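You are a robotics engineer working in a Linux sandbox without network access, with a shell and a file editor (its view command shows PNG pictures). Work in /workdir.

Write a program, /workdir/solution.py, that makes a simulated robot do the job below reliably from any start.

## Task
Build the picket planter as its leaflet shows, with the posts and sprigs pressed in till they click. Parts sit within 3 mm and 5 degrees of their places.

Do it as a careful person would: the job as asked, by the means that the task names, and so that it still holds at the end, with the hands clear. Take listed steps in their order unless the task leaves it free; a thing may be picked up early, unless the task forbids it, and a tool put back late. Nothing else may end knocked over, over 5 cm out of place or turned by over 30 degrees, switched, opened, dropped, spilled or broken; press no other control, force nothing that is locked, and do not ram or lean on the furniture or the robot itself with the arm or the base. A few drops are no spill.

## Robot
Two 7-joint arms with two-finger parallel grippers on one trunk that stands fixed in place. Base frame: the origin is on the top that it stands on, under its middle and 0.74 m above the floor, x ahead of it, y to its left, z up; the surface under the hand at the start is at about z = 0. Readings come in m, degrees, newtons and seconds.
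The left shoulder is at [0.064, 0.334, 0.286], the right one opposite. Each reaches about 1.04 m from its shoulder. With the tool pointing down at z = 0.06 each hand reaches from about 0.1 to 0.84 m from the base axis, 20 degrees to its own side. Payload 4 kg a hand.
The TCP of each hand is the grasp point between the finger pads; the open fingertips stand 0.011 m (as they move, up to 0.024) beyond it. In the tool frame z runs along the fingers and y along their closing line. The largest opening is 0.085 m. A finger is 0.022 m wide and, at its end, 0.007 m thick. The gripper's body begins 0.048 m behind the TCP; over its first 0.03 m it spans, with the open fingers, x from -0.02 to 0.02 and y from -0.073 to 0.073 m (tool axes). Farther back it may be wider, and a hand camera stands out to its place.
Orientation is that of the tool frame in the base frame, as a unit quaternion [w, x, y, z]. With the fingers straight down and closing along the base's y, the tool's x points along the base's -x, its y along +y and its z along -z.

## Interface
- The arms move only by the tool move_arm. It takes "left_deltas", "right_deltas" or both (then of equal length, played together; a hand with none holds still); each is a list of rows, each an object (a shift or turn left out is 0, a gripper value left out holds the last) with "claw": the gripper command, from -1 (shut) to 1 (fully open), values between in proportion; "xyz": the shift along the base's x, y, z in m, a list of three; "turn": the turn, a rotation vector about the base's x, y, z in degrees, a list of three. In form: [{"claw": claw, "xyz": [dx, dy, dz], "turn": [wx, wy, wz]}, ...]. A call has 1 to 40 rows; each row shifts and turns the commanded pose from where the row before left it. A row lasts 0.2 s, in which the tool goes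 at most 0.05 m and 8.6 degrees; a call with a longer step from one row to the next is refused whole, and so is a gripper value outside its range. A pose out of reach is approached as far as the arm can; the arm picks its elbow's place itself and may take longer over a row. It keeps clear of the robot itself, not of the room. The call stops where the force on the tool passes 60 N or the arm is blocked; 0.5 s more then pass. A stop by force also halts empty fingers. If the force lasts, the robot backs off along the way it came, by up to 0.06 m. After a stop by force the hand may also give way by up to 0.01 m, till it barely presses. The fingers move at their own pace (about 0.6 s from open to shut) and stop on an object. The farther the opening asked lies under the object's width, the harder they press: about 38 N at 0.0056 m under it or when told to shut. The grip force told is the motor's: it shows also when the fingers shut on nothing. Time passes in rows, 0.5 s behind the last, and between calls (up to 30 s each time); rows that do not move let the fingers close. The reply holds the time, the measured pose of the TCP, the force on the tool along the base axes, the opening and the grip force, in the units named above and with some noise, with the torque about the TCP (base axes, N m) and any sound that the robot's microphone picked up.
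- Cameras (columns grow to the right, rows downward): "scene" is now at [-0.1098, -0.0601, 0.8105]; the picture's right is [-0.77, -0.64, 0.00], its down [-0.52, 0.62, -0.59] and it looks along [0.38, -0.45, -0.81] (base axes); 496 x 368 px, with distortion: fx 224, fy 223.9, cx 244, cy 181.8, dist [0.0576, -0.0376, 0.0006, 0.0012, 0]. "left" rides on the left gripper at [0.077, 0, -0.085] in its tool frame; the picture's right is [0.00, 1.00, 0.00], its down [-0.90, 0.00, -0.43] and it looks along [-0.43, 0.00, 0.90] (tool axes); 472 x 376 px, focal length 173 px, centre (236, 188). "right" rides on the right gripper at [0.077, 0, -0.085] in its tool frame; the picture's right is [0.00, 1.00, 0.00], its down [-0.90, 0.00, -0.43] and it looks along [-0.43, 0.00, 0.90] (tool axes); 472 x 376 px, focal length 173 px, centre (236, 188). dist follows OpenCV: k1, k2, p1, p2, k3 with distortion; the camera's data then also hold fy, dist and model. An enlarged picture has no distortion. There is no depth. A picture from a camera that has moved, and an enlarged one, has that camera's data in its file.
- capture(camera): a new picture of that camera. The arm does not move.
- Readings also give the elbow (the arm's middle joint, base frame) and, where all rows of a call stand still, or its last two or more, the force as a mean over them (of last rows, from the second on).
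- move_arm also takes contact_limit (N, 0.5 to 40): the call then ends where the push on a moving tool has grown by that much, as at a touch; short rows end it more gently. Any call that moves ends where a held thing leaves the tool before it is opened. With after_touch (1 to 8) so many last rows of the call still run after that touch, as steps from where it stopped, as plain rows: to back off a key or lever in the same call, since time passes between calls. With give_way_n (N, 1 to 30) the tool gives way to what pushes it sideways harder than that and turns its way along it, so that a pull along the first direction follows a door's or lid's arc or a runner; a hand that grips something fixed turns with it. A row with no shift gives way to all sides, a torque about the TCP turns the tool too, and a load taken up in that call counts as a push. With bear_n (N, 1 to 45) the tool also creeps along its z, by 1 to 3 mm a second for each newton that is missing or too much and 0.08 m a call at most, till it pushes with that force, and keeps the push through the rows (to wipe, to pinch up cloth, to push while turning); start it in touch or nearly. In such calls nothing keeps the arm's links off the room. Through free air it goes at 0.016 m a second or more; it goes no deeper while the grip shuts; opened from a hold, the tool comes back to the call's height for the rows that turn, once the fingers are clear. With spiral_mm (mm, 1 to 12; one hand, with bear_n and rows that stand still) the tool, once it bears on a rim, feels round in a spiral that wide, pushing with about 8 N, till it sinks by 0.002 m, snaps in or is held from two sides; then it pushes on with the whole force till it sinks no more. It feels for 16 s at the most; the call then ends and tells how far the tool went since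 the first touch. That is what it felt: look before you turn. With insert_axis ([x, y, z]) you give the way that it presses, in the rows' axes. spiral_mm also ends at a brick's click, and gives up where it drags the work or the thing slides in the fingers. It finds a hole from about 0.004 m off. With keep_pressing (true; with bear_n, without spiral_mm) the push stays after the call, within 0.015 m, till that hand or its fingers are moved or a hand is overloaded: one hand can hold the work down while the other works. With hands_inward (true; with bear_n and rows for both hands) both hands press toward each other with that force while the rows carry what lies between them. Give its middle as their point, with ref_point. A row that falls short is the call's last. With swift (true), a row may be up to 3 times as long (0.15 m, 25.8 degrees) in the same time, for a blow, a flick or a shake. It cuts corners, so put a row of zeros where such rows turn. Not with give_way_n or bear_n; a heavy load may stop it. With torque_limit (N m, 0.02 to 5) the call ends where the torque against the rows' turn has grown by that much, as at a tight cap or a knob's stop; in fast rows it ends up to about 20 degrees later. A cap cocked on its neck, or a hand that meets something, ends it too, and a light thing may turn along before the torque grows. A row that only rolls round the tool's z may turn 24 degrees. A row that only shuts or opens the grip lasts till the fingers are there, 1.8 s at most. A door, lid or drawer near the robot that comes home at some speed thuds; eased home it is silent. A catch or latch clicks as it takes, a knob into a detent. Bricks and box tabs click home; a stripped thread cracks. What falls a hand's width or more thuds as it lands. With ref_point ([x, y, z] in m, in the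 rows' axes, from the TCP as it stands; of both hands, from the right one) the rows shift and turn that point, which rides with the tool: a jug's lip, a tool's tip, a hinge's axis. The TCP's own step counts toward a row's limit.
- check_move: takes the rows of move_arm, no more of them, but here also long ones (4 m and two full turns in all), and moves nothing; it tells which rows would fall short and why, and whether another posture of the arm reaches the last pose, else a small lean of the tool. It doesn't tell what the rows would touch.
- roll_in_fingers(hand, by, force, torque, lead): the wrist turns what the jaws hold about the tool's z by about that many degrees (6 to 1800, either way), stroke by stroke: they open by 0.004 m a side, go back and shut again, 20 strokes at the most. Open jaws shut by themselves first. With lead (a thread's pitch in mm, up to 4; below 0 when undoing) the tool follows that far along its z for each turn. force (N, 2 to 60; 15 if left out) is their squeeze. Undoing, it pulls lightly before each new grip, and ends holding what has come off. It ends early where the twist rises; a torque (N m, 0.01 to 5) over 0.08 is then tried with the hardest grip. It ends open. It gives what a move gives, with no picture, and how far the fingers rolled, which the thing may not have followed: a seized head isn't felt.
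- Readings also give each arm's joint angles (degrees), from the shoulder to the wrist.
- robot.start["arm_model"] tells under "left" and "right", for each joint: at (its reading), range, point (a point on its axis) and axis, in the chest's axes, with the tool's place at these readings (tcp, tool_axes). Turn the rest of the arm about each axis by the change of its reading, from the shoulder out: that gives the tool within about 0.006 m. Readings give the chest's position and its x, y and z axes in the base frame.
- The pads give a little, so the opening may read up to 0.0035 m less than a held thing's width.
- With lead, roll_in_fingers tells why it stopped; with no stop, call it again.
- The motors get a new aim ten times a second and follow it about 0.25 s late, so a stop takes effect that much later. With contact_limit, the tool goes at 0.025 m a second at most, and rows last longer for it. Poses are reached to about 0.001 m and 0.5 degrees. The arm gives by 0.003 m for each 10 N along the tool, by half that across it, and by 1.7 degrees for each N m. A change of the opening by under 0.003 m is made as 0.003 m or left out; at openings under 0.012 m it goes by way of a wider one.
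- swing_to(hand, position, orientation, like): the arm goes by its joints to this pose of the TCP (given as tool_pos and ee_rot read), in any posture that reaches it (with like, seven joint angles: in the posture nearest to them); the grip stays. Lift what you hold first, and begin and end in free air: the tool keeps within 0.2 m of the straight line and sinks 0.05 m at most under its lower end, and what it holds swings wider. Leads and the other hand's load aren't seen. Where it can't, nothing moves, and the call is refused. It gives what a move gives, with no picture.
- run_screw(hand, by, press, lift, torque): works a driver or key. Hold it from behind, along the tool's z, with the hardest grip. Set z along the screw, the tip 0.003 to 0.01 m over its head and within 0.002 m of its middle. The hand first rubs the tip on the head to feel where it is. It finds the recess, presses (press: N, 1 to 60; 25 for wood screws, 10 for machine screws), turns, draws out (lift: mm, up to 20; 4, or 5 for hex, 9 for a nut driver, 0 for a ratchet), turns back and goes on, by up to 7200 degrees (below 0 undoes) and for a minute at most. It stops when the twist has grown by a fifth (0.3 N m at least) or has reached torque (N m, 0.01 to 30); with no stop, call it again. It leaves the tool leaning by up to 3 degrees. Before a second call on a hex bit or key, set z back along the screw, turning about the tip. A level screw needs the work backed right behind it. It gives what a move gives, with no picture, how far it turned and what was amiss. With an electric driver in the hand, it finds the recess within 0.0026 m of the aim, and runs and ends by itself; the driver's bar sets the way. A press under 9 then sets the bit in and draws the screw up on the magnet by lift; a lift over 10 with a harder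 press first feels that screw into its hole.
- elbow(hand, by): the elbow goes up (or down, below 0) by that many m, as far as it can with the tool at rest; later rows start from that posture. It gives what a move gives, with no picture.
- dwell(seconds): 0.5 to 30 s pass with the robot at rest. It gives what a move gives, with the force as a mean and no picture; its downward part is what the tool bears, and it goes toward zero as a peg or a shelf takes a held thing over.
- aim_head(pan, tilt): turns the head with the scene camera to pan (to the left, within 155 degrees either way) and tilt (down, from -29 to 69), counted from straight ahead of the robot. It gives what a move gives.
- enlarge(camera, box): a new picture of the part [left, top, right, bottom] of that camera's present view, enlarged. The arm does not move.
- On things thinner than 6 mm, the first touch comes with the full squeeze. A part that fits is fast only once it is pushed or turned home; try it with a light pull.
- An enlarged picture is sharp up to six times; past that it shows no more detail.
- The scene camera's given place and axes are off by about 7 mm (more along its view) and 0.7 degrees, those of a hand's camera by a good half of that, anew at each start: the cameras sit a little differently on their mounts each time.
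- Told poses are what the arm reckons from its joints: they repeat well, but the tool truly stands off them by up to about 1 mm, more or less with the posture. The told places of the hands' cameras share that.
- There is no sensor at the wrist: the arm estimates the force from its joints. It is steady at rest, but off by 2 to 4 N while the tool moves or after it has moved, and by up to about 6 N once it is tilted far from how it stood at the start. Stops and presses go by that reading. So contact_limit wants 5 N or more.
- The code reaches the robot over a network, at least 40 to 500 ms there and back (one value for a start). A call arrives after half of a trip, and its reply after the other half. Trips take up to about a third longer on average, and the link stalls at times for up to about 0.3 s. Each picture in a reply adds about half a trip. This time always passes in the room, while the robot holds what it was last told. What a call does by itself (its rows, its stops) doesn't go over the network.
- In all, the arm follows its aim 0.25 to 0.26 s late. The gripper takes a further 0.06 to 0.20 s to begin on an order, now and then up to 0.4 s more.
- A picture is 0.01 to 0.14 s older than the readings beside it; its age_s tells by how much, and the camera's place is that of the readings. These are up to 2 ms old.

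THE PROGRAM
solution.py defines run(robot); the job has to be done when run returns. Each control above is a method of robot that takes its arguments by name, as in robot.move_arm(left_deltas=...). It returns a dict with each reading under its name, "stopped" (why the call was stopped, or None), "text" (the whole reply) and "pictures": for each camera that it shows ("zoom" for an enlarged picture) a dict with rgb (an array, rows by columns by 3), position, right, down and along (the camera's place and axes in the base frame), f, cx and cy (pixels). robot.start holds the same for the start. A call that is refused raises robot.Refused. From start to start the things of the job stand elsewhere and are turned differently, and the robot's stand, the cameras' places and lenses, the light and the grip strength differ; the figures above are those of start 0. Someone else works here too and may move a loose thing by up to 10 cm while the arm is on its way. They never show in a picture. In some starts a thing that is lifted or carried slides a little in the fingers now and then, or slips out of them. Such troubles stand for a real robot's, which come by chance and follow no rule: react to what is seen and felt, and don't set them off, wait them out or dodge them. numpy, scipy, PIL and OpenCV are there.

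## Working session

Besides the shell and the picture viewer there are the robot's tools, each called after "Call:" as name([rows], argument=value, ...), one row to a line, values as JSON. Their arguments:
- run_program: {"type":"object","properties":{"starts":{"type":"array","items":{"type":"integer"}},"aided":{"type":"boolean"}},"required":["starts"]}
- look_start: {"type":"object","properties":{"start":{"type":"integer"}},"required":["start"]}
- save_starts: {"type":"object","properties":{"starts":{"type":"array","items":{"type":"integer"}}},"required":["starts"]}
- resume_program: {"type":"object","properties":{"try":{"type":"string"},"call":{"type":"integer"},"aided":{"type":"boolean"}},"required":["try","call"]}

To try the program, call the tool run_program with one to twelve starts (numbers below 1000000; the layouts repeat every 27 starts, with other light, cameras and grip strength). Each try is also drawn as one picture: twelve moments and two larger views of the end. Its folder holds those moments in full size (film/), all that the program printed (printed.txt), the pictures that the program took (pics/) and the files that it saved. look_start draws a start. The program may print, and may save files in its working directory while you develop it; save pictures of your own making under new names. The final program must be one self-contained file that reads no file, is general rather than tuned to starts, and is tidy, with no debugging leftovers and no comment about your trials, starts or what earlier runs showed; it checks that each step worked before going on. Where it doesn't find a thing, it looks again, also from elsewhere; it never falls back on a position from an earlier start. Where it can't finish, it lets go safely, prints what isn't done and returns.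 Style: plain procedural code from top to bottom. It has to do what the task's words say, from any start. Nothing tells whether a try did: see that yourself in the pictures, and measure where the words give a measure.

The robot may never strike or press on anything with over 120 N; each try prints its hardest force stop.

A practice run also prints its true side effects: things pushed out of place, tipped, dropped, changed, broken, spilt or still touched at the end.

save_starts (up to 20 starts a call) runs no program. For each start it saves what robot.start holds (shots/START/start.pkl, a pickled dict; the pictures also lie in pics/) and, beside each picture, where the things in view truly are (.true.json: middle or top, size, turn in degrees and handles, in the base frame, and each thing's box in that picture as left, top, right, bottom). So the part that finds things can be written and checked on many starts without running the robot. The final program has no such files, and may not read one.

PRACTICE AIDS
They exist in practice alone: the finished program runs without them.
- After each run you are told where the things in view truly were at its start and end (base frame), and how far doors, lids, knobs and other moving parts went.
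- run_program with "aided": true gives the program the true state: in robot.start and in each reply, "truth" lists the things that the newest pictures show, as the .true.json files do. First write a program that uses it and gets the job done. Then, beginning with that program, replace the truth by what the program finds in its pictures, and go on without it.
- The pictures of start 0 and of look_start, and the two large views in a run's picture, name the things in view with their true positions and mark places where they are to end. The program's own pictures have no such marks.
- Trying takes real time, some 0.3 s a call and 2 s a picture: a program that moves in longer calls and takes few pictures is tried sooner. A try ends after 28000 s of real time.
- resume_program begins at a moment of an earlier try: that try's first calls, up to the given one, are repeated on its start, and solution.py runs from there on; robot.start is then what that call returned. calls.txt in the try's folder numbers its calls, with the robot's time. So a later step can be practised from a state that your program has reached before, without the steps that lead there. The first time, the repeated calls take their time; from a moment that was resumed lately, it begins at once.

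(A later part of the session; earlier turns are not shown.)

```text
truly, at the end (base frame, m): planter base middle [0.306, -0.443, 0.026], turned -94.0 degrees; fence panel middle [0.312, -0.371, 0.068], turned -4.0 degrees; fence panel middle [0.378, -0.448, 0.068], turned 85.0 degrees; fence panel middle [0.3, -0.515, 0.068], turned -4.0 degrees; fence panel middle [0.234, -0.437, 0.068], turned -95.0 degrees; corner post middle [0.384, -0.376, 0.057], turned 176.0 degrees; corner post middle [0.372, -0.52, 0.057], turned -95.0 degrees; corner post middle [0.24, -0.365, 0.057], turned -94.0 degrees; corner post middle [0.229, -0.509, 0.057], turned 176.0 degrees; tall mandarin sprig middle [0.306, -0.443, 0.129], turned 41.0 degrees; blossom sprig middle [0.302, -0.496, 0.113], turned 152.0 degrees; blossom sprig middle [0.31, -0.389, 0.113], turned 55.0 degrees; short mandarin sprig middle [0.257, -0.466, 0.11], turned 76.0 degrees; short mandarin sprig middle [0.355, -0.419, 0.11], turned -113.0 degrees; short mandarin sprig middle [0.262, -0.412, 0.11], turned -118.0 degrees; short mandarin sprig middle [0.351, -0.473, 0.11], turned -51.0 degrees
[-0.4 -0.1 -0.2] [-0.27  0.38  0.1 ]
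   #565 move_arm t=1324 stopped=stopped in row 18 (right hand): touch snap
PICK #568 t=1327 real=2162 short Rt72/45 cost 2.3 give 0.000 [ 133.8 -424.3   26. ] [  56.8   88.9 -179.3]
  refit #573 short [ 133.9 -424.4   27.8] [  56.7   88.6 -179.6] 0.81 err [-0.1 -1.5  0.9] tilt 91/91
  refit #576 short [ 133.8 -424.4   27.8] [  56.7   88.6 -179.7] 0.80 err [-0.1 -1.6  0.8] tilt 91/91
  one view 0.84
PASS #581 t=1358 real=2194 Ll-90/26
  grip #590 [2.  0.9 1.4] [-0.  -0.4  0.4] True share 0.55 op 0.0232 err [-1.6 -2.6 -1.5] tilt 105/105
PASS #595 t=1386 real=2230 Rt-12/45
   #597 swing_to REFUSED it found no way there; nothing moved [ 79.  34.   2. 106. -79. -48. -30.] [  69.   24.   34.  103.  -43.   41. -109.]
  grip #603 [1.2 0.  0.3] [-0.  -1.   0.5] True share 0.77 op 0.0044 err [ 0.5 -2.4  1.3] tilt 65/64
SET #608 t=1418 real=2279 14 Rt-12/45
  grip #615 [-1.5  5.6 -0.9] [0.  0.6 1.3] True share 0.55 op 0.0224 err [-1.   0.4  1.6] tilt 2/2
  aim [ 305.5 -443.2    0. ] [85.9  0.   0. ] to go [-16.1  -7.6 -98.9] [ 0.4 -1.5  0. ]
  grip #619 [-0.8 -0.2 -0.4] [0.  0.5 0.1] True share 0.52 op 0.0296 err [-0.3  0.1  1.5] tilt 1/1
  aim [ 305.5 -443.2    0. ] [86.  0.  0.] to go [ -1.   -0.5 -28.9] [ 0.6 -0.3  0. ]
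   creep [ 0.2 -0.4  0.5] [-0.26 -0.08 -0.04]
   creep [-0.8  0.3 -0.4] [ 0.55 -0.    0.  ]
   #622 move_arm t=1479 stopped=stopped in row 18 (right hand): touch snap
The planter is built.
TIMES robot {'swing_to': 884, 'enlarge': 63, 'move_arm': 832} own {'make_view': 7, 'find_way': 9, 'rate_postures': 81, 'outlooks': 11, 'close_up': 69, 'climb': 7, 'find_edges': 6, 'fit_shape': 474, 'fit_part': 96, 'first_survey': 194, 'place_options': 36, 'choose_pick': 83, 'refit': 28, 'fit_share': 2, 'pick_up': 503, 'next_step': 2236, 'fit_held': 37, 'sight_part': 348, 'creep': 127, 'feel_for_hole': 42, 'set_in': 1300, 'is_seated': 17, 'plan_pass': 3, 'pass_over': 327}
TRUE base err [-0.5 -0.2  0. ] tilt 0/0 ['err [ 0.3 -0.1 -0. ] tilt 0/0', 'err [-1.6 -0.4 -0. ] tilt 0/0', 'err [-1.2 -1.3 -0. ] tilt 0/0', 'err [-0.3 -0.9 -0. ] tilt 0/0', 'err [-0.3 -1.1 -0.5] tilt 0/0', 'err [ 0.5 -0.  -0.5] tilt 0/0', 'err [-0.6 -0.2 -0.5] tilt 0/0', 'err [-1.4 -0.4 -0.5] tilt 0/0', 'err [-0.5 -0.2  0.5] tilt 0/0', 'err [-0.7 -0.3  0.5] tilt 0/0', 'err [-0.2 -1.   0.5] tilt 0/0', 'err [-1.2 -1.   0.5] tilt 0/0', 'err [ 0.  -0.8  0.5] tilt 0/0', 'err [-0.7 -0.4  0.5] tilt 0/0', 'err [-0.9 -0.5  0.5] tilt 0/0']
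END built 15 calls 631 t 1496

start 36: the program ran to its end; ended at 1938 s after 682 calls; force stops 0; side effects: none; picture: runs/029_start36/film.png
truly, at the start (base frame, m): planter base middle [0.241, -0.115, 0.026], turned -92.0 degrees; fence panel middle [0.226, 0.1, 0.053], turned -92.0 degrees; fence panel middle [0.276, 0.098, 0.053], turned -92.0 degrees; fence panel middle [0.326, 0.097, 0.053], turned -92.0 degrees; fence panel middle [0.376, 0.096, 0.053], turned -92.0 degrees; corner post middle [0.173, 0.165, 0.058], turned -92.0 degrees; corner post middle [0.172, 0.123, 0.058], turned -92.0 degrees; corner post middle [0.171, 0.081, 0.058], turned -92.0 degrees; corner post middle [0.169, 0.039, 0.058], turned -92.0 degrees; tall mandarin sprig middle [0.443, -0.229, 0.017], turned -155.0 degrees; blossom sprig middle [0.212, -0.42, 0.018], turned -59.0 degrees; blossom sprig middle [0.447, -0.437, 0.017], turned -88.0 degrees; short mandarin sprig middle [0.232, -0.271, 0.086], turned 89.0 degrees; short mandarin sprig middle [0.347, -0.379, 0.029], turned -8.0 degrees; short mandarin sprig middle [0.384, -0.088, 0.025], turned 165.0 degrees; short mandarin sprig middle [0.492, -0.157, 0.025], turned 155.0 degrees
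truly, at the end (base frame, m): planter base middle [0.241, -0.115, 0.026], turned -92.0 degrees; fence panel middle [0.313, -0.117, 0.068], turned 88.0 degrees; fence panel middle [0.243, -0.044, 0.068], turned 178.0 degrees; fence panel middle [0.239, -0.188, 0.068], turned -2.0 degrees; fence panel middle [0.169, -0.114, 0.068], turned 89.0 degrees; corner post middle [0.171, -0.041, 0.057], turned 88.0 degrees; corner post middle [0.315, -0.046, 0.057], turned -92.0 degrees; corner post middle [0.31, -0.19, 0.057], turned 87.0 degrees; corner post middle [0.166, -0.185, 0.057], turned 89.0 degrees; tall mandarin sprig middle [0.241, -0.115, 0.129], turned 15.0 degrees; blossom sprig middle [0.242, -0.061, 0.113], turned 152.0 degrees; blossom sprig middle [0.239, -0.169, 0.113], turned -160.0 degrees; short mandarin sprig middle [0.195, -0.087, 0.11], turned 163.0 degrees; short mandarin sprig middle [0.288, -0.09, 0.11], turned -73.0 degrees; short mandarin sprig middle [0.193, -0.141, 0.11], turned 159.0 degrees; short mandarin sprig middle [0.286, -0.144, 0.11], turned 97.0 degrees
0.  ]
   #609 move_arm t=1721 stopped=stopped in row 18 (left hand): touch 
   #614 move_arm t=1728 stopped=- snap
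PICK #617 t=1732 real=2633 short Rt-120/45 cost 2.3 give 0.000 [ 373.3 -306.2   39.1] [ 45.5  82.1 155.1]
  refit #621 short [ 373.3 -306.3   40.1] [ 43.7  82.6 153.1] 0.77 err [ 0.5 -1.9  1.9] tilt 97/97
  refit #624 short [ 373.6 -306.1   39.6] [ 42.5  82.9 152. ] 0.69 err [ 0.6 -1.7  2. ] tilt 97/96
  one view 0.62
PASS #629 t=1771 real=2672 Ll-90/26
  grip #637 [-8.9 -0.6  0.7] [-0.   3.8 -0.3] True share 0.53 op 0.0276 err [ 0.4 -5.4 -1.8] tilt 139/139
PASS #642 t=1804 real=2721 Rt-12/45
   #645 swing_to REFUSED it found no way there; nothing moved [ 16.  27.  -7. 117.  71. -68. -72.] [ 11.  42.   0. 108. 106. -73. 136.]
  grip #651 [ 1.8 -3.2  1.6] [ 0.  -0.9 -1.3] True share 0.62 op 0.0044 err [ 0.6 -4.9  1.5] tilt 29/27
SET #656 t=1846 real=2776 14 Rt-12/45
  grip #666 [ 4.5 -4.5 -1.9] [ 0.  -1.5 -1.5] True share 0.60 op 0.0220 err [-0.6  1.   1.8] tilt 2/2
  aim [ 240.8 -115.7    0. ] [88.4  0.   0. ] to go [-16.1  -8.7 -98.1] [ 0.5 -2.1  0. ]
  grip #670 [ 0.9  4.  -0.1] [-0.  -0.3  1.5] True share 0.56 op 0.0292 err [0.6 0.1 0.4] tilt 1/1
  aim [ 241.  -115.6    0. ] [88.4  0.   0. ] to go [  0.1   0.5 -29.9] [ 1.1  0.8 -0. ]
   creep [-0.2  1.1 -0. ] [-0.02 -0.23  0.01]
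   creep [ 0.2 -1.2 -0. ] [-0.02 -0.23  0.01]
   #673 move_arm t=1914 stopped=stopped in row 18 (right hand): touch snap
The planter is built.
TIMES robot {'swing_to': 1223, 'enlarge': 117, 'move_arm': 937} own {'make_view': 4, 'find_way': 32, 'rate_postures': 83, 'outlooks': 13, 'close_up': 121, 'climb': 12, 'find_edges': 5, 'fit_shape': 430, 'fit_part': 104, 'first_survey': 221, 'place_options': 35, 'choose_pick': 81, 'refit': 26, 'fit_share': 3, 'pick_up': 707, 'next_step': 2682, 'fit_held': 31, 'sight_part': 341, 'creep': 140, 'set_in': 1653, 'feel_for_hole': 9, 'is_seated': 17, 'plan_pass': 1, 'pass_over': 223}
TRUE base err [ 0.  -0.6  0. ] tilt 0/0 ['err [ 1.   0.5 -0. ] tilt 0/0', 'err [-0.   0.4 -0. ] tilt 0/0', 'err [ 0.  -0.6 -0. ] tilt 0/0', 'err [ 1.1 -0.6 -0. ] tilt 0/0', 'err [ 0.   0.4 -0.5] tilt 0/0', 'err [ 0.   0.5 -0.5] tilt 0/0', 'err [-0.  -0.6 -0.5] tilt 0/0', 'err [-0.   0.4 -0.5] tilt 0/0', 'err [ 0.  -0.6  0.5] tilt 0/0', 'err [ 0.5 -0.6  0.5] tilt 0/0', 'err [ 0.5 -0.6  0.5] tilt 0/0', 'err [ 0.  -0.3  0.5] tilt 0/0', 'err [ 0.5 -0.3  0.5] tilt 0/0', 'err [1.  0.1 0.5] tilt 0/0', 'err [0.5 0.1 0.5] tilt 0/0']
END built 15 calls 682 t 1938

start 37: the program ran to its end; ended at 1590 s after 657 calls; force stops 0; side effects: none; picture: runs/029_start37/film.png
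truly, at the start (base frame, m): planter base middle [0.264, -0.425, 0.026], turned -87.0 degrees; fence panel middle [0.311, -0.206, 0.053], turned -88.0 degrees; fence panel middle [0.361, -0.205, 0.053], turned -88.0 degrees; fence panel middle [0.411, -0.203, 0.053], turned -88.0 degrees; fence panel middle [0.461, -0.202, 0.053], turned -88.0 degrees; corner post middle [0.254, -0.145, 0.058], turned -88.0 degrees; corner post middle [0.256, -0.187, 0.058], turned -88.0 degrees; corner post middle [0.257, -0.229, 0.058], turned -88.0 degrees; corner post middle [0.258, -0.271, 0.058], turned -88.0 degrees; tall mandarin sprig middle [0.513, -0.639, 0.017], turned 30.0 degrees; blossom sprig middle [0.079, -0.467, 0.018], turned -79.0 degrees; blossom sprig middle [0.431, -0.409, 0.018], turned -33.0 degrees; short mandarin sprig middle [0.38, -0.738, 0.025], turned -117.0 degrees; short mandarin sprig middle [0.27, -0.72, 0.027], turned -51.0 degrees; short mandarin sprig middle [0.514, -0.444, 0.025], turned -75.0 degrees; short mandarin sprig middle [0.101, -0.675, 0.025], turned 147.0 degrees
truly, at the end (base frame, m): planter base middle [0.264, -0.425, 0.026], turned -87.0 degrees; fence panel middle [0.26, -0.354, 0.068], turned -177.0 degrees; fence panel middle [0.336, -0.422, 0.068], turned 93.0 degrees; fence panel middle [0.268, -0.497, 0.068], turned 3.0 degrees; fence panel middle [0.192, -0.428, 0.068], turned -87.0 degrees; corner post middle [0.34, -0.494, 0.057], turned -177.0 degrees; corner post middle [0.333, -0.35, 0.057], turned -176.0 degrees; corner post middle [0.189, -0.357, 0.057], turned -177.0 degrees; corner post middle [0.196, -0.501, 0.057], turned -177.0 degrees; tall mandarin sprig middle [0.264, -0.425, 0.129], turned 128.0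 degrees; blossom sprig middle [0.262, -0.371, 0.113], turned 1.0 degrees; blossom sprig middle [0.267, -0.479, 0.113], turned 149.0 degrees; short mandarin sprig middle [0.313, -0.45, 0.11], turned -81.0 degrees; short mandarin sprig middle [0.31, -0.396, 0.11], turned -22.0 degrees; short mandarin sprig middle [0.216, -0.4, 0.11], turned 40.0 degrees; short mandarin sprig middle [0.219, -0.454, 0.11], turned -77.0 degrees
pped in row 4 (right hand): touch 
  grip #590 [ 4.  -4.5 -0.1] [ 0.  -1.5 -1.7] True share 0.49 op 0.0220 err [ 0.1 -2.4  1.3] tilt 1/2
  aim [ 264.5 -425.7    0. ] [92.6  0.   0. ] to go [  0.    0.1 -29.8] [-2.3  0.4  0. ]
   creep [ 0.1  0.2 -0.5] [-0.13 -0.04  0.01]
   creep [-0.2 -0.   0.3] [-0.02 -0.05 -0.11]
   #593 move_arm t=1437 stopped=stopped in row 18 (right hand): touch 
   #596 move_arm t=1440 stopped=- snap
PICK #599 t=1443 real=2432 short Rl-105/26 cost 2.3 give 0.000 [ 321.6 -663.7   32.3] [ 25.1  84.4 157. ]
  refit #605 short [ 321.1 -662.2   34.7] [ 25.9  84.2 157.2] 0.62 err [-1.1 -1.7  0.3] tilt 93/95
  refit #610 short [ 322.6 -662.1   32.5] [ 18.   85.6 150.3] 0.61 err [-0.6 -0.9  0.3] tilt 93/94
  one view 0.68
PASS #615 t=1481 real=2472 Lt-36/45
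  grip #626 [ 0.6 -0.6 -0.1] [ 0.  -0.3 -0.6] True share 0.60 op 0.0048 err [-0.4 -0.1  0.4] tilt 70/70
SET #631 t=1518 real=2530 14 Lt-36/45
  grip #637 [0.9 0.  0.5] [-0.  -0.4  0.3] True share 0.60 op 0.0228 err [ 0.6 -0.7  1.4] tilt 1/1
  aim [ 264.4 -425.9    0. ] [92.5  0.   0. ] to go [ -16.6  -11.7 -100.8] [ 0.3 -0.7 -0. ]
  grip #641 [0.7 0.5 0.8] [0.  0.  0.3] True share 0.44 op 0.0308 err [-0.  -1.3  0.5] tilt 1/1
  aim [ 264.4 -426.1    0. ] [92.5  0.   0. ] to go [ -0.   -0.7 -30.9] [ 0.7 -0.  -0. ]
   creep [-0.7 -0.2  0. ] [ 0.49 -0.23 -0.  ]
   creep [ 0.4 -0.7  0.3] [ 0.14  0.24 -0.13]
   #647 move_arm t=1571 stopped=- snap
The planter is built.
TIMES robot {'swing_to': 977, 'enlarge': 77, 'move_arm': 902} own {'make_view': 5, 'find_way': 8, 'rate_postures': 81, 'outlooks': 12, 'close_up': 82, 'climb': 12, 'find_edges': 6, 'fit_shape': 454, 'fit_part': 109, 'first_survey': 223, 'place_options': 35, 'choose_pick': 121, 'refit': 30, 'fit_share': 2, 'pick_up': 530, 'next_step': 2421, 'fit_held': 32, 'sight_part': 328, 'creep': 129, 'feel_for_hole': 18, 'set_in': 1317, 'is_seated': 16, 'plan_pass': 4, 'pass_over': 428}
TRUE base err [ 0.4 -1.1  0. ] tilt 0/0 ['err [-0.6 -0.9 -0. ] tilt 0/0', 'err [ 0.2 -1.1 -0. ] tilt 0/0', 'err [ 0.4 -0.3 -0. ] tilt 0/0', 'err [-0.4 -0.1 -0. ] tilt 0/0', 'err [ 0.5 -1.2 -0.5] tilt 0/0', 'err [-0.5 -1.  -0.5] tilt 0/0', 'err [ 0.3 -1.  -0.5] tilt 0/0', 'err [ 1.3 -0.2 -0.5] tilt 0/0', 'err [ 0.4 -1.1  0.5] tilt 0/0', 'err [ 0.1 -1.1  0.5] tilt 0/0', 'err [-0.3 -1.   0.5] tilt 0/0', 'err [ 0.5 -1.1  0.5] tilt 0/0', 'err [-0.1 -1.1  0.5] tilt 0/0', 'err [-0.7 -1.   0.5] tilt 0/0', 'err [-0.  -1.1  0.5] tilt 0/0']
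END built 15 calls 657 t 1590

start 38: the program ran to its end; ended at 1845 s after 686 calls; force stops 0; side effects: none; picture: runs/029_start38/film.png
truly, at the start (base frame, m): planter base middle [0.308, -0.419, 0.026], turned 3.0 degrees; fence panel middle [0.267, -0.2, 0.053], turned -90.0 degrees; fence panel middle [0.317, -0.2, 0.053], turned -90.0 degrees; fence panel middle [0.367, -0.2, 0.053], turned -90.0 degrees; fence panel middle [0.417, -0.2, 0.053], turned -90.0 degrees; corner post middle [0.212, -0.138, 0.058], turned -90.0 degrees; corner post middle [0.212, -0.18, 0.058], turned -90.0 degrees; corner post middle [0.213, -0.222, 0.058], turned -90.0 degrees; corner post middle [0.213, -0.264, 0.058], turned -90.0 degrees; tall mandarin sprig middle [0.13, -0.602, 0.017], turned -33.0 degrees; blossom sprig middle [0.379, -0.712, 0.018], turned 84.0 degrees; blossom sprig middle [0.515, -0.597, 0.018], turned 48.0 degrees; short mandarin sprig middle [0.491, -0.434, 0.025], turned -178.0 degrees; short mandarin sprig middle [0.198, -0.727, 0.025], turned 66.0 degrees; short mandarin sprig middle [0.111, -0.463, 0.025], turned 85.0 degrees; short mandarin sprig middle [0.493, -0.694, 0.025], turned 1.0 degrees
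truly, at the end (base frame, m): planter base middle [0.309, -0.419, 0.026], turned 3.0 degrees; fence panel middle [0.381, -0.415, 0.068], turned 94.0 degrees; fence panel middle [0.313, -0.492, 0.068], turned -176.0 degrees; fence panel middle [0.237, -0.424, 0.068], turned -87.0 degrees; fence panel middle [0.304, -0.348, 0.068], turned -177.0 degrees; corner post middle [0.241, -0.495, 0.057], turned 94.0 degrees; corner post middle [0.385, -0.487, 0.057], turned -176.0 degrees; corner post middle [0.376, -0.343, 0.057], turned -174.0 degrees; corner post middle [0.232, -0.352, 0.057], turned -87.0 degrees; tall mandarin sprig middle [0.309, -0.419, 0.129], turned -38.0 degrees; blossom sprig middle [0.255, -0.422, 0.113], turned -140.0 degrees; blossom sprig middle [0.362, -0.416, 0.113], turned -99.0 degrees; short mandarin sprig middle [0.333, -0.371, 0.11], turned 43.0 degrees; short mandarin sprig middle [0.284, -0.467, 0.11], turned -107.0 degrees; short mandarin sprig middle [0.338, -0.464, 0.11], turned 149.0 degrees; short mandarin sprig middle [0.279, -0.374, 0.11], turned -165.0 degrees
-177.3   87.2 -175.2] 0.82 err [0.8 0.5 0.8] tilt 91/93
  refit #612 short [  32.4 -460.9   24.7] [-172.3   88.6 -170.6] 0.53 err [ 0.8 -0.2 -2.2] tilt 91/91
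  one view 0.38
LAY #617 t=1649 real=2502 right
PICK #628 t=1675 real=2542 short Ll75/26 cost 2.0 give 0.000 [ 508.1 -380.9   17. ] [85.  87.8  0.8]
  refit #635 short [ 513.  -380.7   21.5] [84.9 88.7 -1.2] 0.61 err [ 1.4 -0.4 -1.7] tilt 91/89
  refit #638 short [ 510.5 -379.    27.5] [ -93.2   87.9 -178.1] 0.67 err [ 0.6  1.1 -0.4] tilt 91/92
  one view 0.74
PASS #643 t=1725 real=2589 Rt-12/45
   #645 swing_to REFUSED it found no way there; nothing moved [  64.   59.   12.   67.    6.   25. -123.] [  69.   35.   24.   87.   58.  -23. -119.]
  grip #652 [0.5 1.6 1.8] [-0.  -0.8  1. ] True share 0.62 op 0.0048 err [ 1.4 -0.7  1.5] tilt 41/41
SET #657 t=1758 real=2639 14 Rt-12/45
  grip #666 [ 4.1 -1.2 -1.7] [ 0.  -0.9 -0.2] True share 0.50 op 0.0220 err [ 1.  -0.7  1.2] tilt 1/1
  aim [ 311.  -419.4    0. ] [3.5 0.  0. ] to go [ -9.7  16.8 -98.7] [0.4 1.  0. ]
  grip #670 [-0.5 -0.9  1.8] [-0.   0.4 -0.8] True share 0.50 op 0.0296 err [2.  0.4 1.7] tilt 1/1
  aim [ 310.7 -419.5    0. ] [3.5 0.  0. ] to go [ -1.4  -1.8 -31.2] [ 0.6 -0.7 -0. ]
   creep [-0.6 -0.5  0.3] [-0.12  0.17  0.09]
   creep [ 0.2 -0.4  0.1] [ 0.21 -0.19  0.13]
   #673 move_arm t=1819 stopped=stopped in row 17 (right hand): touch 
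   #676 move_arm t=1823 stopped=- snap
The planter is built.
TIMES robot {'swing_to': 1048, 'enlarge': 99, 'move_arm': 930} own {'make_view': 5, 'find_way': 10, 'rate_postures': 91, 'outlooks': 13, 'close_up': 105, 'climb': 11, 'find_edges': 6, 'fit_shape': 422, 'fit_part': 102, 'first_survey': 211, 'place_options': 37, 'choose_pick': 128, 'refit': 28, 'fit_share': 2, 'pick_up': 716, 'next_step': 2551, 'fit_held': 31, 'sight_part': 314, 'creep': 120, 'set_in': 1292, 'feel_for_hole': 5, 'is_seated': 15, 'plan_pass': 3, 'pass_over': 334, 'lay_down': 57}
TRUE base err [ 1.7 -0.5  0. ] tilt 0/0 ['err [ 2.3 -0.7 -0. ] tilt 0/0', 'err [ 2.  0. -0.] tilt 0/0', 'err [ 2.2 -0.2 -0. ] tilt 0/0', 'err [ 2.5 -0.  -0. ] tilt 0/0', 'err [ 2.3  0.4 -0.5] tilt 0/0', 'err [ 1.9  0.1 -0.5] tilt 0/0', 'err [ 2.1  0.6 -0.5] tilt 0/0', 'err [ 1.6 -0.1 -0.5] tilt 0/0', 'err [ 1.7 -0.5  0.5] tilt 0/0', 'err [ 2.6 -0.2  0.5] tilt 0/0', 'err [ 1.8 -0.8  0.5] tilt 0/0', 'err [ 1.8 -0.2  0.5] tilt 0/0', 'err [ 1.9 -0.5  0.5] tilt 0/0', 'err [ 2.6 -0.8  0.5] tilt 0/0', 'err [ 2.5 -0.5  0.5] tilt 0/0']
END built 15 calls 686 t 1844

start 39: the program ran to its end; ended at 1692 s after 663 calls; force stops 0; side effects: none; picture: runs/029_start39/film.png
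truly, at the start (base frame, m): planter base middle [0.28, -0.53, 0.026], turned -90.0 degrees; fence panel middle [0.309, -0.312, 0.053], turned -92.0 degrees; fence panel middle [0.359, -0.314, 0.053], turned -92.0 degrees; fence panel middle [0.409, -0.315, 0.053], turned -92.0 degrees; fence panel middle [0.459, -0.317, 0.053], turned -92.0 degrees; corner post middle [0.256, -0.248, 0.058], turned -92.0 degrees; corner post middle [0.255, -0.29, 0.058], turned -92.0 degrees; corner post middle [0.253, -0.332, 0.058], turned -92.0 degrees; corner post middle [0.252, -0.374, 0.058], turned -92.0 degrees; tall mandarin sprig middle [0.447, -0.677, 0.03], turned 35.0 degrees; blossom sprig middle [0.087, -0.697, 0.018], turned 16.0 degrees; blossom sprig middle [0.271, -0.811, 0.018], turned 73.0 degrees; short mandarin sprig middle [0.245, -0.675, 0.086], turned 90.0 degrees; short mandarin sprig middle [0.073, -0.512, 0.025], turned 146.0 degrees; short mandarin sprig middle [0.161, -0.709, 0.025], turned 175.0 degrees; short mandarin sprig middle [0.426, -0.501, 0.025], turned -167.0 degrees
truly, at the end (base frame, m): planter base middle [0.281, -0.53, 0.026], turned -90.0 degrees; fence panel middle [0.281, -0.459, 0.068], turned -180.0 degrees; fence panel middle [0.354, -0.53, 0.068], turned -89.0 degrees; fence panel middle [0.281, -0.602, 0.068], turned -179.0 degrees; fence panel middle [0.209, -0.53, 0.068], turned -90.0 degrees; corner post middle [0.21, -0.602, 0.057], turned 1.0 degrees; corner post middle [0.354, -0.602, 0.057], turned -90.0 degrees; corner post middle [0.209, -0.458, 0.057], turned -90.0 degrees; corner post middle [0.353, -0.458, 0.057], turned -91.0 degrees; tall mandarin sprig middle [0.281, -0.53, 0.129], turned 89.0 degrees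; blossom sprig middle [0.282, -0.584, 0.113], turned 144.0 degrees; blossom sprig middle [0.281, -0.476, 0.113], turned 17.0 degrees; short mandarin sprig middle [0.235, -0.503, 0.11], turned -119.0 degrees; short mandarin sprig middle [0.328, -0.557, 0.11], turned -117.0 degrees; short mandarin sprig middle [0.328, -0.503, 0.11], turned 3.0 degrees; short mandarin sprig middle [0.235, -0.557, 0.11], turned -175.0 degrees
] [-0.9  0.   0. ]
   creep [-0.   0.2  0.1] [ 0.21  0.02 -0.02]
   creep [ 0.2  0.5 -0.4] [-0.48  0.07 -0.02]
   #590 move_arm t=1503 stopped=stopped in row 17 (right hand): touch 
   #593 move_arm t=1507 stopped=- snap
PICK #596 t=1510 real=2443 short Rl90/26 cost 3.4 give 0.000 [ 160.7 -789.2   24.2] [ -58.9   89.1 -148.2]
  refit #603 short [ 159.6 -787.7   25.8] [ -61.3   89.1 -150.3] 0.77 err [-0.1  0.8 -0.3] tilt 91/91
  refit #606 short [ 160.5 -787.6   27.7] [ -73.1   88.4 -162.6] 0.72 err [0.3 0.9 0.6] tilt 91/92
  one view 0.69
PASS #611 t=1550 real=2485 Ll-90/26
  grip #620 [23.7 -2.3 -0. ] [ 0.2 -8.7 -1.1] True share 0.65 op 0.0227 err [ 0.5  1.3 -0.2] tilt 77/76
PASS #625 t=1583 real=2533 Rt-12/45
  grip #632 [ 0.2 -0.7 -0.1] [-0.  -0.3  0.1] True share 0.64 op 0.0047 err [0.8 0.6 0.2] tilt 50/49
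SET #637 t=1606 real=2566 14 Rt-12/45
  grip #646 [-1.  -1.9  0.8] [-0.   0.1 -1. ] True share 0.61 op 0.0232 err [ 1.  -0.7  0.9] tilt 0/1
  aim [ 281.6 -530.     0. ] [90.3  0.   0. ] to go [ -16.9   -8.5 -100.5] [-1.1 -0.2 -0. ]
  grip #650 [-0.2 -0.9  0.3] [0.  0.3 0.2] True share 0.52 op 0.0307 err [-0.2  0.9  1. ] tilt 1/1
  aim [ 281.9 -530.1    0. ] [90.4  0.   0. ] to go [  1.4  -0.7 -29.5] [0.1 0.5 0. ]
   creep [-0.1 -0.1  0.8] [-0.    0.2  -0.02]
   creep [-0.5  0.3 -0.6] [-0.    0.2  -0.02]
   #653 move_arm t=1670 stopped=stopped in row 18 (right hand): touch snap
The planter is built.
TIMES robot {'swing_to': 972, 'enlarge': 93, 'move_arm': 915} own {'make_view': 4, 'find_way': 8, 'rate_postures': 93, 'outlooks': 13, 'close_up': 98, 'climb': 13, 'find_edges': 6, 'fit_shape': 475, 'fit_part': 130, 'first_survey': 199, 'place_options': 32, 'choose_pick': 123, 'refit': 26, 'fit_share': 2, 'pick_up': 511, 'next_step': 2358, 'fit_held': 35, 'sight_part': 314, 'creep': 128, 'set_in': 1313, 'feel_for_hole': 39, 'is_seated': 20, 'plan_pass': 3, 'pass_over': 403, 'take_stock': 48, 'recover': 81}
TRUE base err [ 0.9 -0.1  0. ] tilt 0/0 ['err [ 0.4  0.4 -0. ] tilt 0/0', 'err [ 0.4  0.4 -0. ] tilt 0/0', 'err [ 0.4 -0.6 -0. ] tilt 0/0', 'err [ 0.4 -0.6 -0. ] tilt 0/0', 'err [ 0.9 -0.6 -0.5] tilt 0/0', 'err [ 1.4 -0.1 -0.5] tilt 0/0', 'err [-0.1  0.4 -0.5] tilt 0/0', 'err [ 0.4  0.9 -0.5] tilt 0/0', 'err [ 0.9 -0.1  0.5] tilt 0/0', 'err [ 0.3 -0.1  0.5] tilt 0/0', 'err [ 0.5 -0.1  0.5] tilt 0/0', 'err [-0.1 -0.4  0.5] tilt 0/0', 'err [ 0.3 -0.4  0.5] tilt 0/0', 'err [0.8 0.2 0.5] tilt 0/0', 'err [0.5 0.2 0.5] tilt 0/0']
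END built 15 calls 663 t 1692

start 41: the program ran to its end; ended at 1723 s after 697 calls; force stops 0; side effects: none; picture: runs/029_start41/film.png
truly, at the start (base frame, m): planter base middle [0.299, -0.118, 0.026], turned -5.0 degrees; fence panel middle [0.256, 0.081, 0.053], turned -90.0 degrees; fence panel middle [0.306, 0.081, 0.053], turned -90.0 degrees; fence panel middle [0.356, 0.082, 0.053], turned -90.0 degrees; fence panel middle [0.406, 0.082, 0.053], turned -90.0 degrees; corner post middle [0.2, 0.144, 0.058], turned -90.0 degrees; corner post middle [0.2, 0.102, 0.058], turned -90.0 degrees; corner post middle [0.201, 0.06, 0.058], turned -90.0 degrees; corner post middle [0.201, 0.018, 0.058], turned -90.0 degrees; tall mandarin sprig middle [0.362, -0.442, 0.024], turned -74.0 degrees; blossom sprig middle [0.196, -0.418, 0.018], turned 121.0 degrees; blossom sprig middle [0.486, -0.243, 0.018], turned 64.0 degrees; short mandarin sprig middle [0.078, -0.118, 0.025], turned 178.0 degrees; short mandarin sprig middle [0.152, -0.287, 0.025], turned 175.0 degrees; short mandarin sprig middle [0.488, -0.095, 0.025], turned -46.0 degrees; short mandarin sprig middle [0.487, -0.398, 0.025], turned -34.0 degrees
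truly, at the end (base frame, m): planter base middle [0.299, -0.118, 0.026], turned -5.0 degrees; fence panel middle [0.292, -0.19, 0.068], turned -6.0 degrees; fence panel middle [0.372, -0.125, 0.068], turned -95.0 degrees; fence panel middle [0.228, -0.112, 0.068], turned -96.0 degrees; fence panel middle [0.307, -0.047, 0.068], turned 175.0 degrees; corner post middle [0.364, -0.197, 0.057], turned -5.0 degrees; corner post middle [0.378, -0.053, 0.057], turned -95.0 degrees; corner post middle [0.221, -0.183, 0.057], turned 85.0 degrees; corner post middle [0.234, -0.04, 0.057], turned 85.0 degrees; tall mandarin sprig middle [0.299, -0.118, 0.129], turned 75.0 degrees; blossom sprig middle [0.353, -0.123, 0.113], turned -127.0 degrees; blossom sprig middle [0.245, -0.113, 0.113], turned -148.0 degrees; short mandarin sprig middle [0.268, -0.162, 0.11], turned 138.0 degrees; short mandarin sprig middle [0.33, -0.074, 0.11], turned 54.0 degrees; short mandarin sprig middle [0.322, -0.167, 0.11], turned -42.0 degrees; short mandarin sprig middle [0.277, -0.069, 0.11], turned 79.0 degrees
  0.    0. ] to go [ -0.3  -0.4 -29.2] [0.1 0.  0. ]
   creep [0.5 0.2 0.1] [-0.05 -0.01 -0.  ]
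   creep [-0.1 -0.9 -0.2] [-0.05 -0.01 -0.  ]
   #617 move_arm t=1532 stopped=- snap
PICK #620 t=1536 real=2583 short Rl-90/26 cost 1.4 give 0.000 [ 622.8 -349.5   26.8] [-132.9   89.1   -0.4]
  refit #625 short [ 624.8 -350.5   25.6] [-133.3   89.7   -1. ] 0.61 err [-0.8 -2.2  1. ] tilt 91/90
  refit #638 short [ 625.5 -349.    26.4] [  48.1   88.8 -180. ] 0.65 err [ 0.4 -1.2 -0.3] tilt 91/91
  one view 0.79
PASS #643 t=1577 real=2623 Lt-12/45
  grip #650 [-0.5 -0.2  0.6] [0.  0.3 0.2] True share 0.71 op 0.0044 err [0.4 0.3 0.2] tilt 64/63
SET #655 t=1606 real=2667 14 Lt-12/45
   #660 swing_to REFUSED it found no way there; nothing moved [  19.   25.   -5.  120. -104.   60.  -59.] [  28.  -12.  -52.  115. -122.  -79.  -23.]
  grip #677 [-0.6 -0.2  0.8] [-0.   0.1 -0.3] True share 0.60 op 0.0224 err [-0.6 -0.7  1.6] tilt 0/0
  aim [ 299.8 -119.     0. ] [174.8   0.    0. ] to go [  10.   -17.3 -101.1] [-0.   0.2  0. ]
  grip #681 [-0.  -2.  -1.2] [-0.   0.3 -0.4] True share 0.42 op 0.0293 err [ 0.4 -0.7  0.2] tilt 1/1
  aim [ 300.2 -119.2    0. ] [174.8   0.    0. ] to go [ -0.1  -1.  -27.7] [ 0.4  0.6 -0. ]
   creep [ 0.3 -0.2  0.4] [0.18 0.04 0.03]
   creep [ 0.4 -0.1  0.3] [-0.37  0.26  0.08]
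   #684 move_arm t=1692 stopped=stopped in row 18 (left hand): touch snap
The planter is built.
TIMES robot {'swing_to': 1122, 'enlarge': 70, 'move_arm': 872, 'dwell': 2} own {'make_view': 5, 'find_way': 21, 'rate_postures': 116, 'outlooks': 15, 'close_up': 75, 'climb': 17, 'find_edges': 6, 'fit_shape': 498, 'fit_part': 138, 'first_survey': 219, 'place_options': 50, 'choose_pick': 124, 'refit': 38, 'fit_share': 2, 'pick_up': 560, 'next_step': 2334, 'fit_held': 27, 'sight_part': 276, 'creep': 138, 'feel_for_hole': 36, 'set_in': 1430, 'is_seated': 9, 'plan_pass': 2, 'pass_over': 205, 'take_stock': 95, 'recover': 163}
TRUE base err [ 1.2 -1.2 -0. ] tilt 0/0 ['err [ 0.4 -1.  -0. ] tilt 0/0', 'err [ 1.  -0.9 -0. ] tilt 0/0', 'err [ 0.9 -1.3 -0. ] tilt 0/0', 'err [ 1.3 -0.4 -0. ] tilt 0/0', 'err [ 1.6 -0.9 -0.5] tilt 0/0', 'err [-0.1 -0.7 -0.5] tilt 0/0', 'err [-0.3 -0.5 -0.5] tilt 0/0', 'err [ 0.5 -0.6 -0.5] tilt 0/0', 'err [ 1.2 -1.2  0.5] tilt 0/0', 'err [ 1.4 -1.3  0.5] tilt 0/0', 'err [ 0.9 -1.1  0.5] tilt 0/0', 'err [ 1.  -1.3  0.5] tilt 0/0', 'err [ 1.3 -1.1  0.5] tilt 0/0', 'err [ 0.8 -1.2  0.5] tilt 0/0', 'err [ 0.5 -1.1  0.5] tilt 0/0']
END built 15 calls 697 t 1723

start 42: the program ran to its end; ended at 1446 s after 615 calls; force stops 0; side effects: none; picture: runs/029_start42/film.png
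truly, at the start (base frame, m): planter base middle [0.298, -0.515, 0.026], turned -87.0 degrees; fence panel middle [0.253, -0.307, 0.053], turned -85.0 degrees; fence panel middle [0.303, -0.303, 0.053], turned -85.0 degrees; fence panel middle [0.352, -0.299, 0.053], turned -85.0 degrees; fence panel middle [0.402, -0.295, 0.053], turned -85.0 degrees; corner post middle [0.193, -0.249, 0.058], turned -85.0 degrees; corner post middle [0.196, -0.29, 0.058], turned -85.0 degrees; corner post middle [0.199, -0.332, 0.058], turned -85.0 degrees; corner post middle [0.203, -0.374, 0.058], turned -85.0 degrees; tall mandarin sprig middle [0.455, -0.615, 0.017], turned -71.0 degrees; blossom sprig middle [0.061, -0.766, 0.018], turned -124.0 degrees; blossom sprig middle [0.541, -0.683, 0.018], turned -6.0 degrees; short mandarin sprig middle [0.108, -0.548, 0.025], turned -29.0 degrees; short mandarin sprig middle [0.471, -0.761, 0.019], turned -31.0 degrees; short mandarin sprig middle [0.493, -0.487, 0.025], turned -169.0 degrees; short mandarin sprig middle [0.442, -0.844, 0.025], turned -98.0 degrees
truly, at the end (base frame, m): planter base middle [0.298, -0.515, 0.026], turned -87.0 degrees; fence panel middle [0.295, -0.443, 0.068], turned -177.0 degrees; fence panel middle [0.371, -0.512, 0.068], turned 93.0 degrees; fence panel middle [0.302, -0.587, 0.068], turned 3.0 degrees; fence panel middle [0.227, -0.519, 0.068], turned -87.0 degrees; corner post middle [0.374, -0.583, 0.057], turned -177.0 degrees; corner post middle [0.223, -0.447, 0.057], turned -87.0 degrees; corner post middle [0.23, -0.591, 0.057], turned -177.0 degrees; corner post middle [0.366, -0.439, 0.057], turned -87.0 degrees; tall mandarin sprig middle [0.298, -0.515, 0.129], turned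 -8.0 degrees; blossom sprig middle [0.295, -0.461, 0.113], turned 1.0 degrees; blossom sprig middle [0.301, -0.569, 0.113], turned -167.0 degrees; short mandarin sprig middle [0.344, -0.486, 0.11], turned 104.0 degrees; short mandarin sprig middle [0.25, -0.491, 0.11], turned -134.0 degrees; short mandarin sprig middle [0.253, -0.545, 0.11], turned -168.0 degrees; short mandarin sprig middle [0.346, -0.54, 0.11], turned -33.0 degrees
the fingers.
RECOVER #567 t=1286 real=2118 left [0.3219, 0.3289, 0.6644] op 0.0228 gf 0 F [0.2, -0.2, -2.7] M [-0.02, -0.34, -0.14] right [0.0706, -0.5696, 0.1432] op 0.0000 gf 22 F [-0.8, 1.4, -0.3] M [-0.26, -0.2, 0.09]
STOCK #580 t=1311 real=2204 base [ 297.4 -516.1    0. ] [93.2  0.   0. ] rack [ 300.5 -303.8    0. ] [4.4 0.  0. ] holder [ 314.3 -711.1    0. ] [-0.1  0.   0. ] edge -0.886 missing []
      short [ 215.9 -487.4   25.1] [  50.5   89.6 -179.8]
PICK #580 t=1311 real=2207 short Rt-36/45 cost 1.4 give 0.000 [ 215.9 -487.4   25.1] [  50.5   89.6 -179.8]
  refit #582 short [ 216.2 -486.6   27.6] [  50.4   88.6 -179.9] 0.68 err [-1.5 -0.7  0.7] tilt 91/91
  refit #585 short [ 216.5 -486.6   27.3] [ 50.4  88.1 179.9] 0.68 err [-1.  -0.9 -0.2] tilt 91/92
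  one view 0.77
SET #590 t=1366 real=2261 14 Rt-48/45
  grip #598 [ 1.7 -1.8  0.8] [ 0.  -0.3 -0.6] True share 0.58 op 0.0221 err [-1.9  0.2  2. ] tilt 0/1
  aim [ 296.6 -515.     0. ] [93.2  0.   0. ] to go [ -15.8   -9.1 -100.5] [-0.4 -0.5  0. ]
  grip #602 [-0.8 -1.8 -0.5] [-0.   0.3 -0.4] True share 0.51 op 0.0297 err [-2.7  1.   1.4] tilt 0/1
  aim [ 296.4 -514.6    0. ] [93.1  0.   0. ] to go [ -0.5  -0.2 -28.9] [-0.7  0.1 -0. ]
   creep [ 0.1 -0.   0.1] [0.02 0.01 0.03]
   creep [0.  0.1 0.1] [0.02 0.01 0.03]
   #605 move_arm t=1424 stopped=stopped in row 17 (right hand): touch snap
The planter is built.
TIMES robot {'swing_to': 820, 'enlarge': 63, 'move_arm': 809, 'dwell': 3} own {'make_view': 4, 'find_way': 16, 'rate_postures': 82, 'outlooks': 13, 'close_up': 67, 'climb': 10, 'find_edges': 5, 'fit_shape': 490, 'fit_part': 128, 'first_survey': 157, 'place_options': 27, 'choose_pick': 107, 'refit': 36, 'fit_share': 3, 'pick_up': 631, 'next_step': 2161, 'fit_held': 28, 'sight_part': 334, 'creep': 120, 'feel_for_hole': 11, 'set_in': 1256, 'is_seated': 11, 'plan_pass': 1, 'pass_over': 118, 'lay_down': 33, 'take_stock': 58, 'recover': 85}
TRUE base err [-1.6  0.4  0. ] tilt 0/0 ['err [-1.8  0.4 -0. ] tilt 0/0', 'err [-1.5  0.2 -0. ] tilt 0/0', 'err [-2.3  0.5 -0. ] tilt 0/0', 'err [-1.6  0.7 -0. ] tilt 0/0', 'err [-2.5  0.6 -0.5] tilt 0/0', 'err [-1.7  0.6 -0.5] tilt 0/0', 'err [-2.7  1.3 -0.5] tilt 0/0', 'err [-2.4  0.3 -0.5] tilt 0/0', 'err [-1.6  0.4  0.5] tilt 0/0', 'err [-1.5  0.4  0.5] tilt 0/0', 'err [-1.7  0.5  0.5] tilt 0/0', 'err [-1.7  0.9  0.5] tilt 0/0', 'err [-1.8  1.   0.5] tilt 0/0', 'err [-1.4  1.   0.5] tilt 0/0', 'err [-2.3  0.9  0.5] tilt 0/0']
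END built 15 calls 615 t 1446

start 44: the program ran to its end; ended at 1445 s after 637 calls; force stops 0; side effects: none; picture: runs/029_start44/film.png
truly, at the start (base frame, m): planter base middle [0.23, -0.38, 0.026], turned -90.0 degrees; fence panel middle [0.191, -0.184, 0.053], turned -80.0 degrees; fence panel middle [0.24, -0.175, 0.053], turned -80.0 degrees; fence panel middle [0.289, -0.167, 0.053], turned -80.0 degrees; fence panel middle [0.339, -0.158, 0.053], turned -80.0 degrees; corner post middle [0.126, -0.131, 0.058], turned -80.0 degrees; corner post middle [0.133, -0.172, 0.058], turned -80.0 degrees; corner post middle [0.14, -0.214, 0.058], turned -80.0 degrees; corner post middle [0.147, -0.255, 0.058], turned -80.0 degrees; tall mandarin sprig middle [0.166, -0.698, 0.017], turned -100.0 degrees; blossom sprig middle [0.316, -0.642, 0.029], turned 40.0 degrees; blossom sprig middle [0.411, -0.647, 0.018], turned -4.0 degrees; short mandarin sprig middle [0.251, -0.685, 0.025], turned -101.0 degrees; short mandarin sprig middle [0.462, -0.528, 0.025], turned -54.0 degrees; short mandarin sprig middle [0.072, -0.516, 0.025], turned 26.0 degrees; short mandarin sprig middle [0.442, -0.385, 0.025], turned -16.0 degrees
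truly, at the end (base frame, m): planter base middle [0.23, -0.38, 0.026], turned -90.0 degrees; fence panel middle [0.23, -0.308, 0.068], turned 0.0 degrees; fence panel middle [0.302, -0.381, 0.068], turned 89.0 degrees; fence panel middle [0.23, -0.453, 0.068], turned 180.0 degrees; fence panel middle [0.158, -0.38, 0.068], turned -90.0 degrees; corner post middle [0.301, -0.453, 0.057], turned 179.0 degrees; corner post middle [0.302, -0.309, 0.057], turned -90.0 degrees; corner post middle [0.158, -0.308, 0.057], turned 180.0 degrees; tall mandarin sprig middle [0.23, -0.38, 0.129], turned -49.0 degrees; blossom sprig middle [0.23, -0.326, 0.113], turned 54.0 degrees; blossom sprig middle [0.229, -0.434, 0.113], turned -103.0 degrees; short mandarin sprig middle [0.183, -0.407, 0.11], turned -142.0 degrees; short mandarin sprig middle [0.183, -0.353, 0.11], turned -130.0 degrees; short mandarin sprig middle [0.277, -0.354, 0.11], turned 117.0 degrees; short mandarin sprig middle [0.276, -0.408, 0.11], turned 7.0 degrees
ilt 0/0
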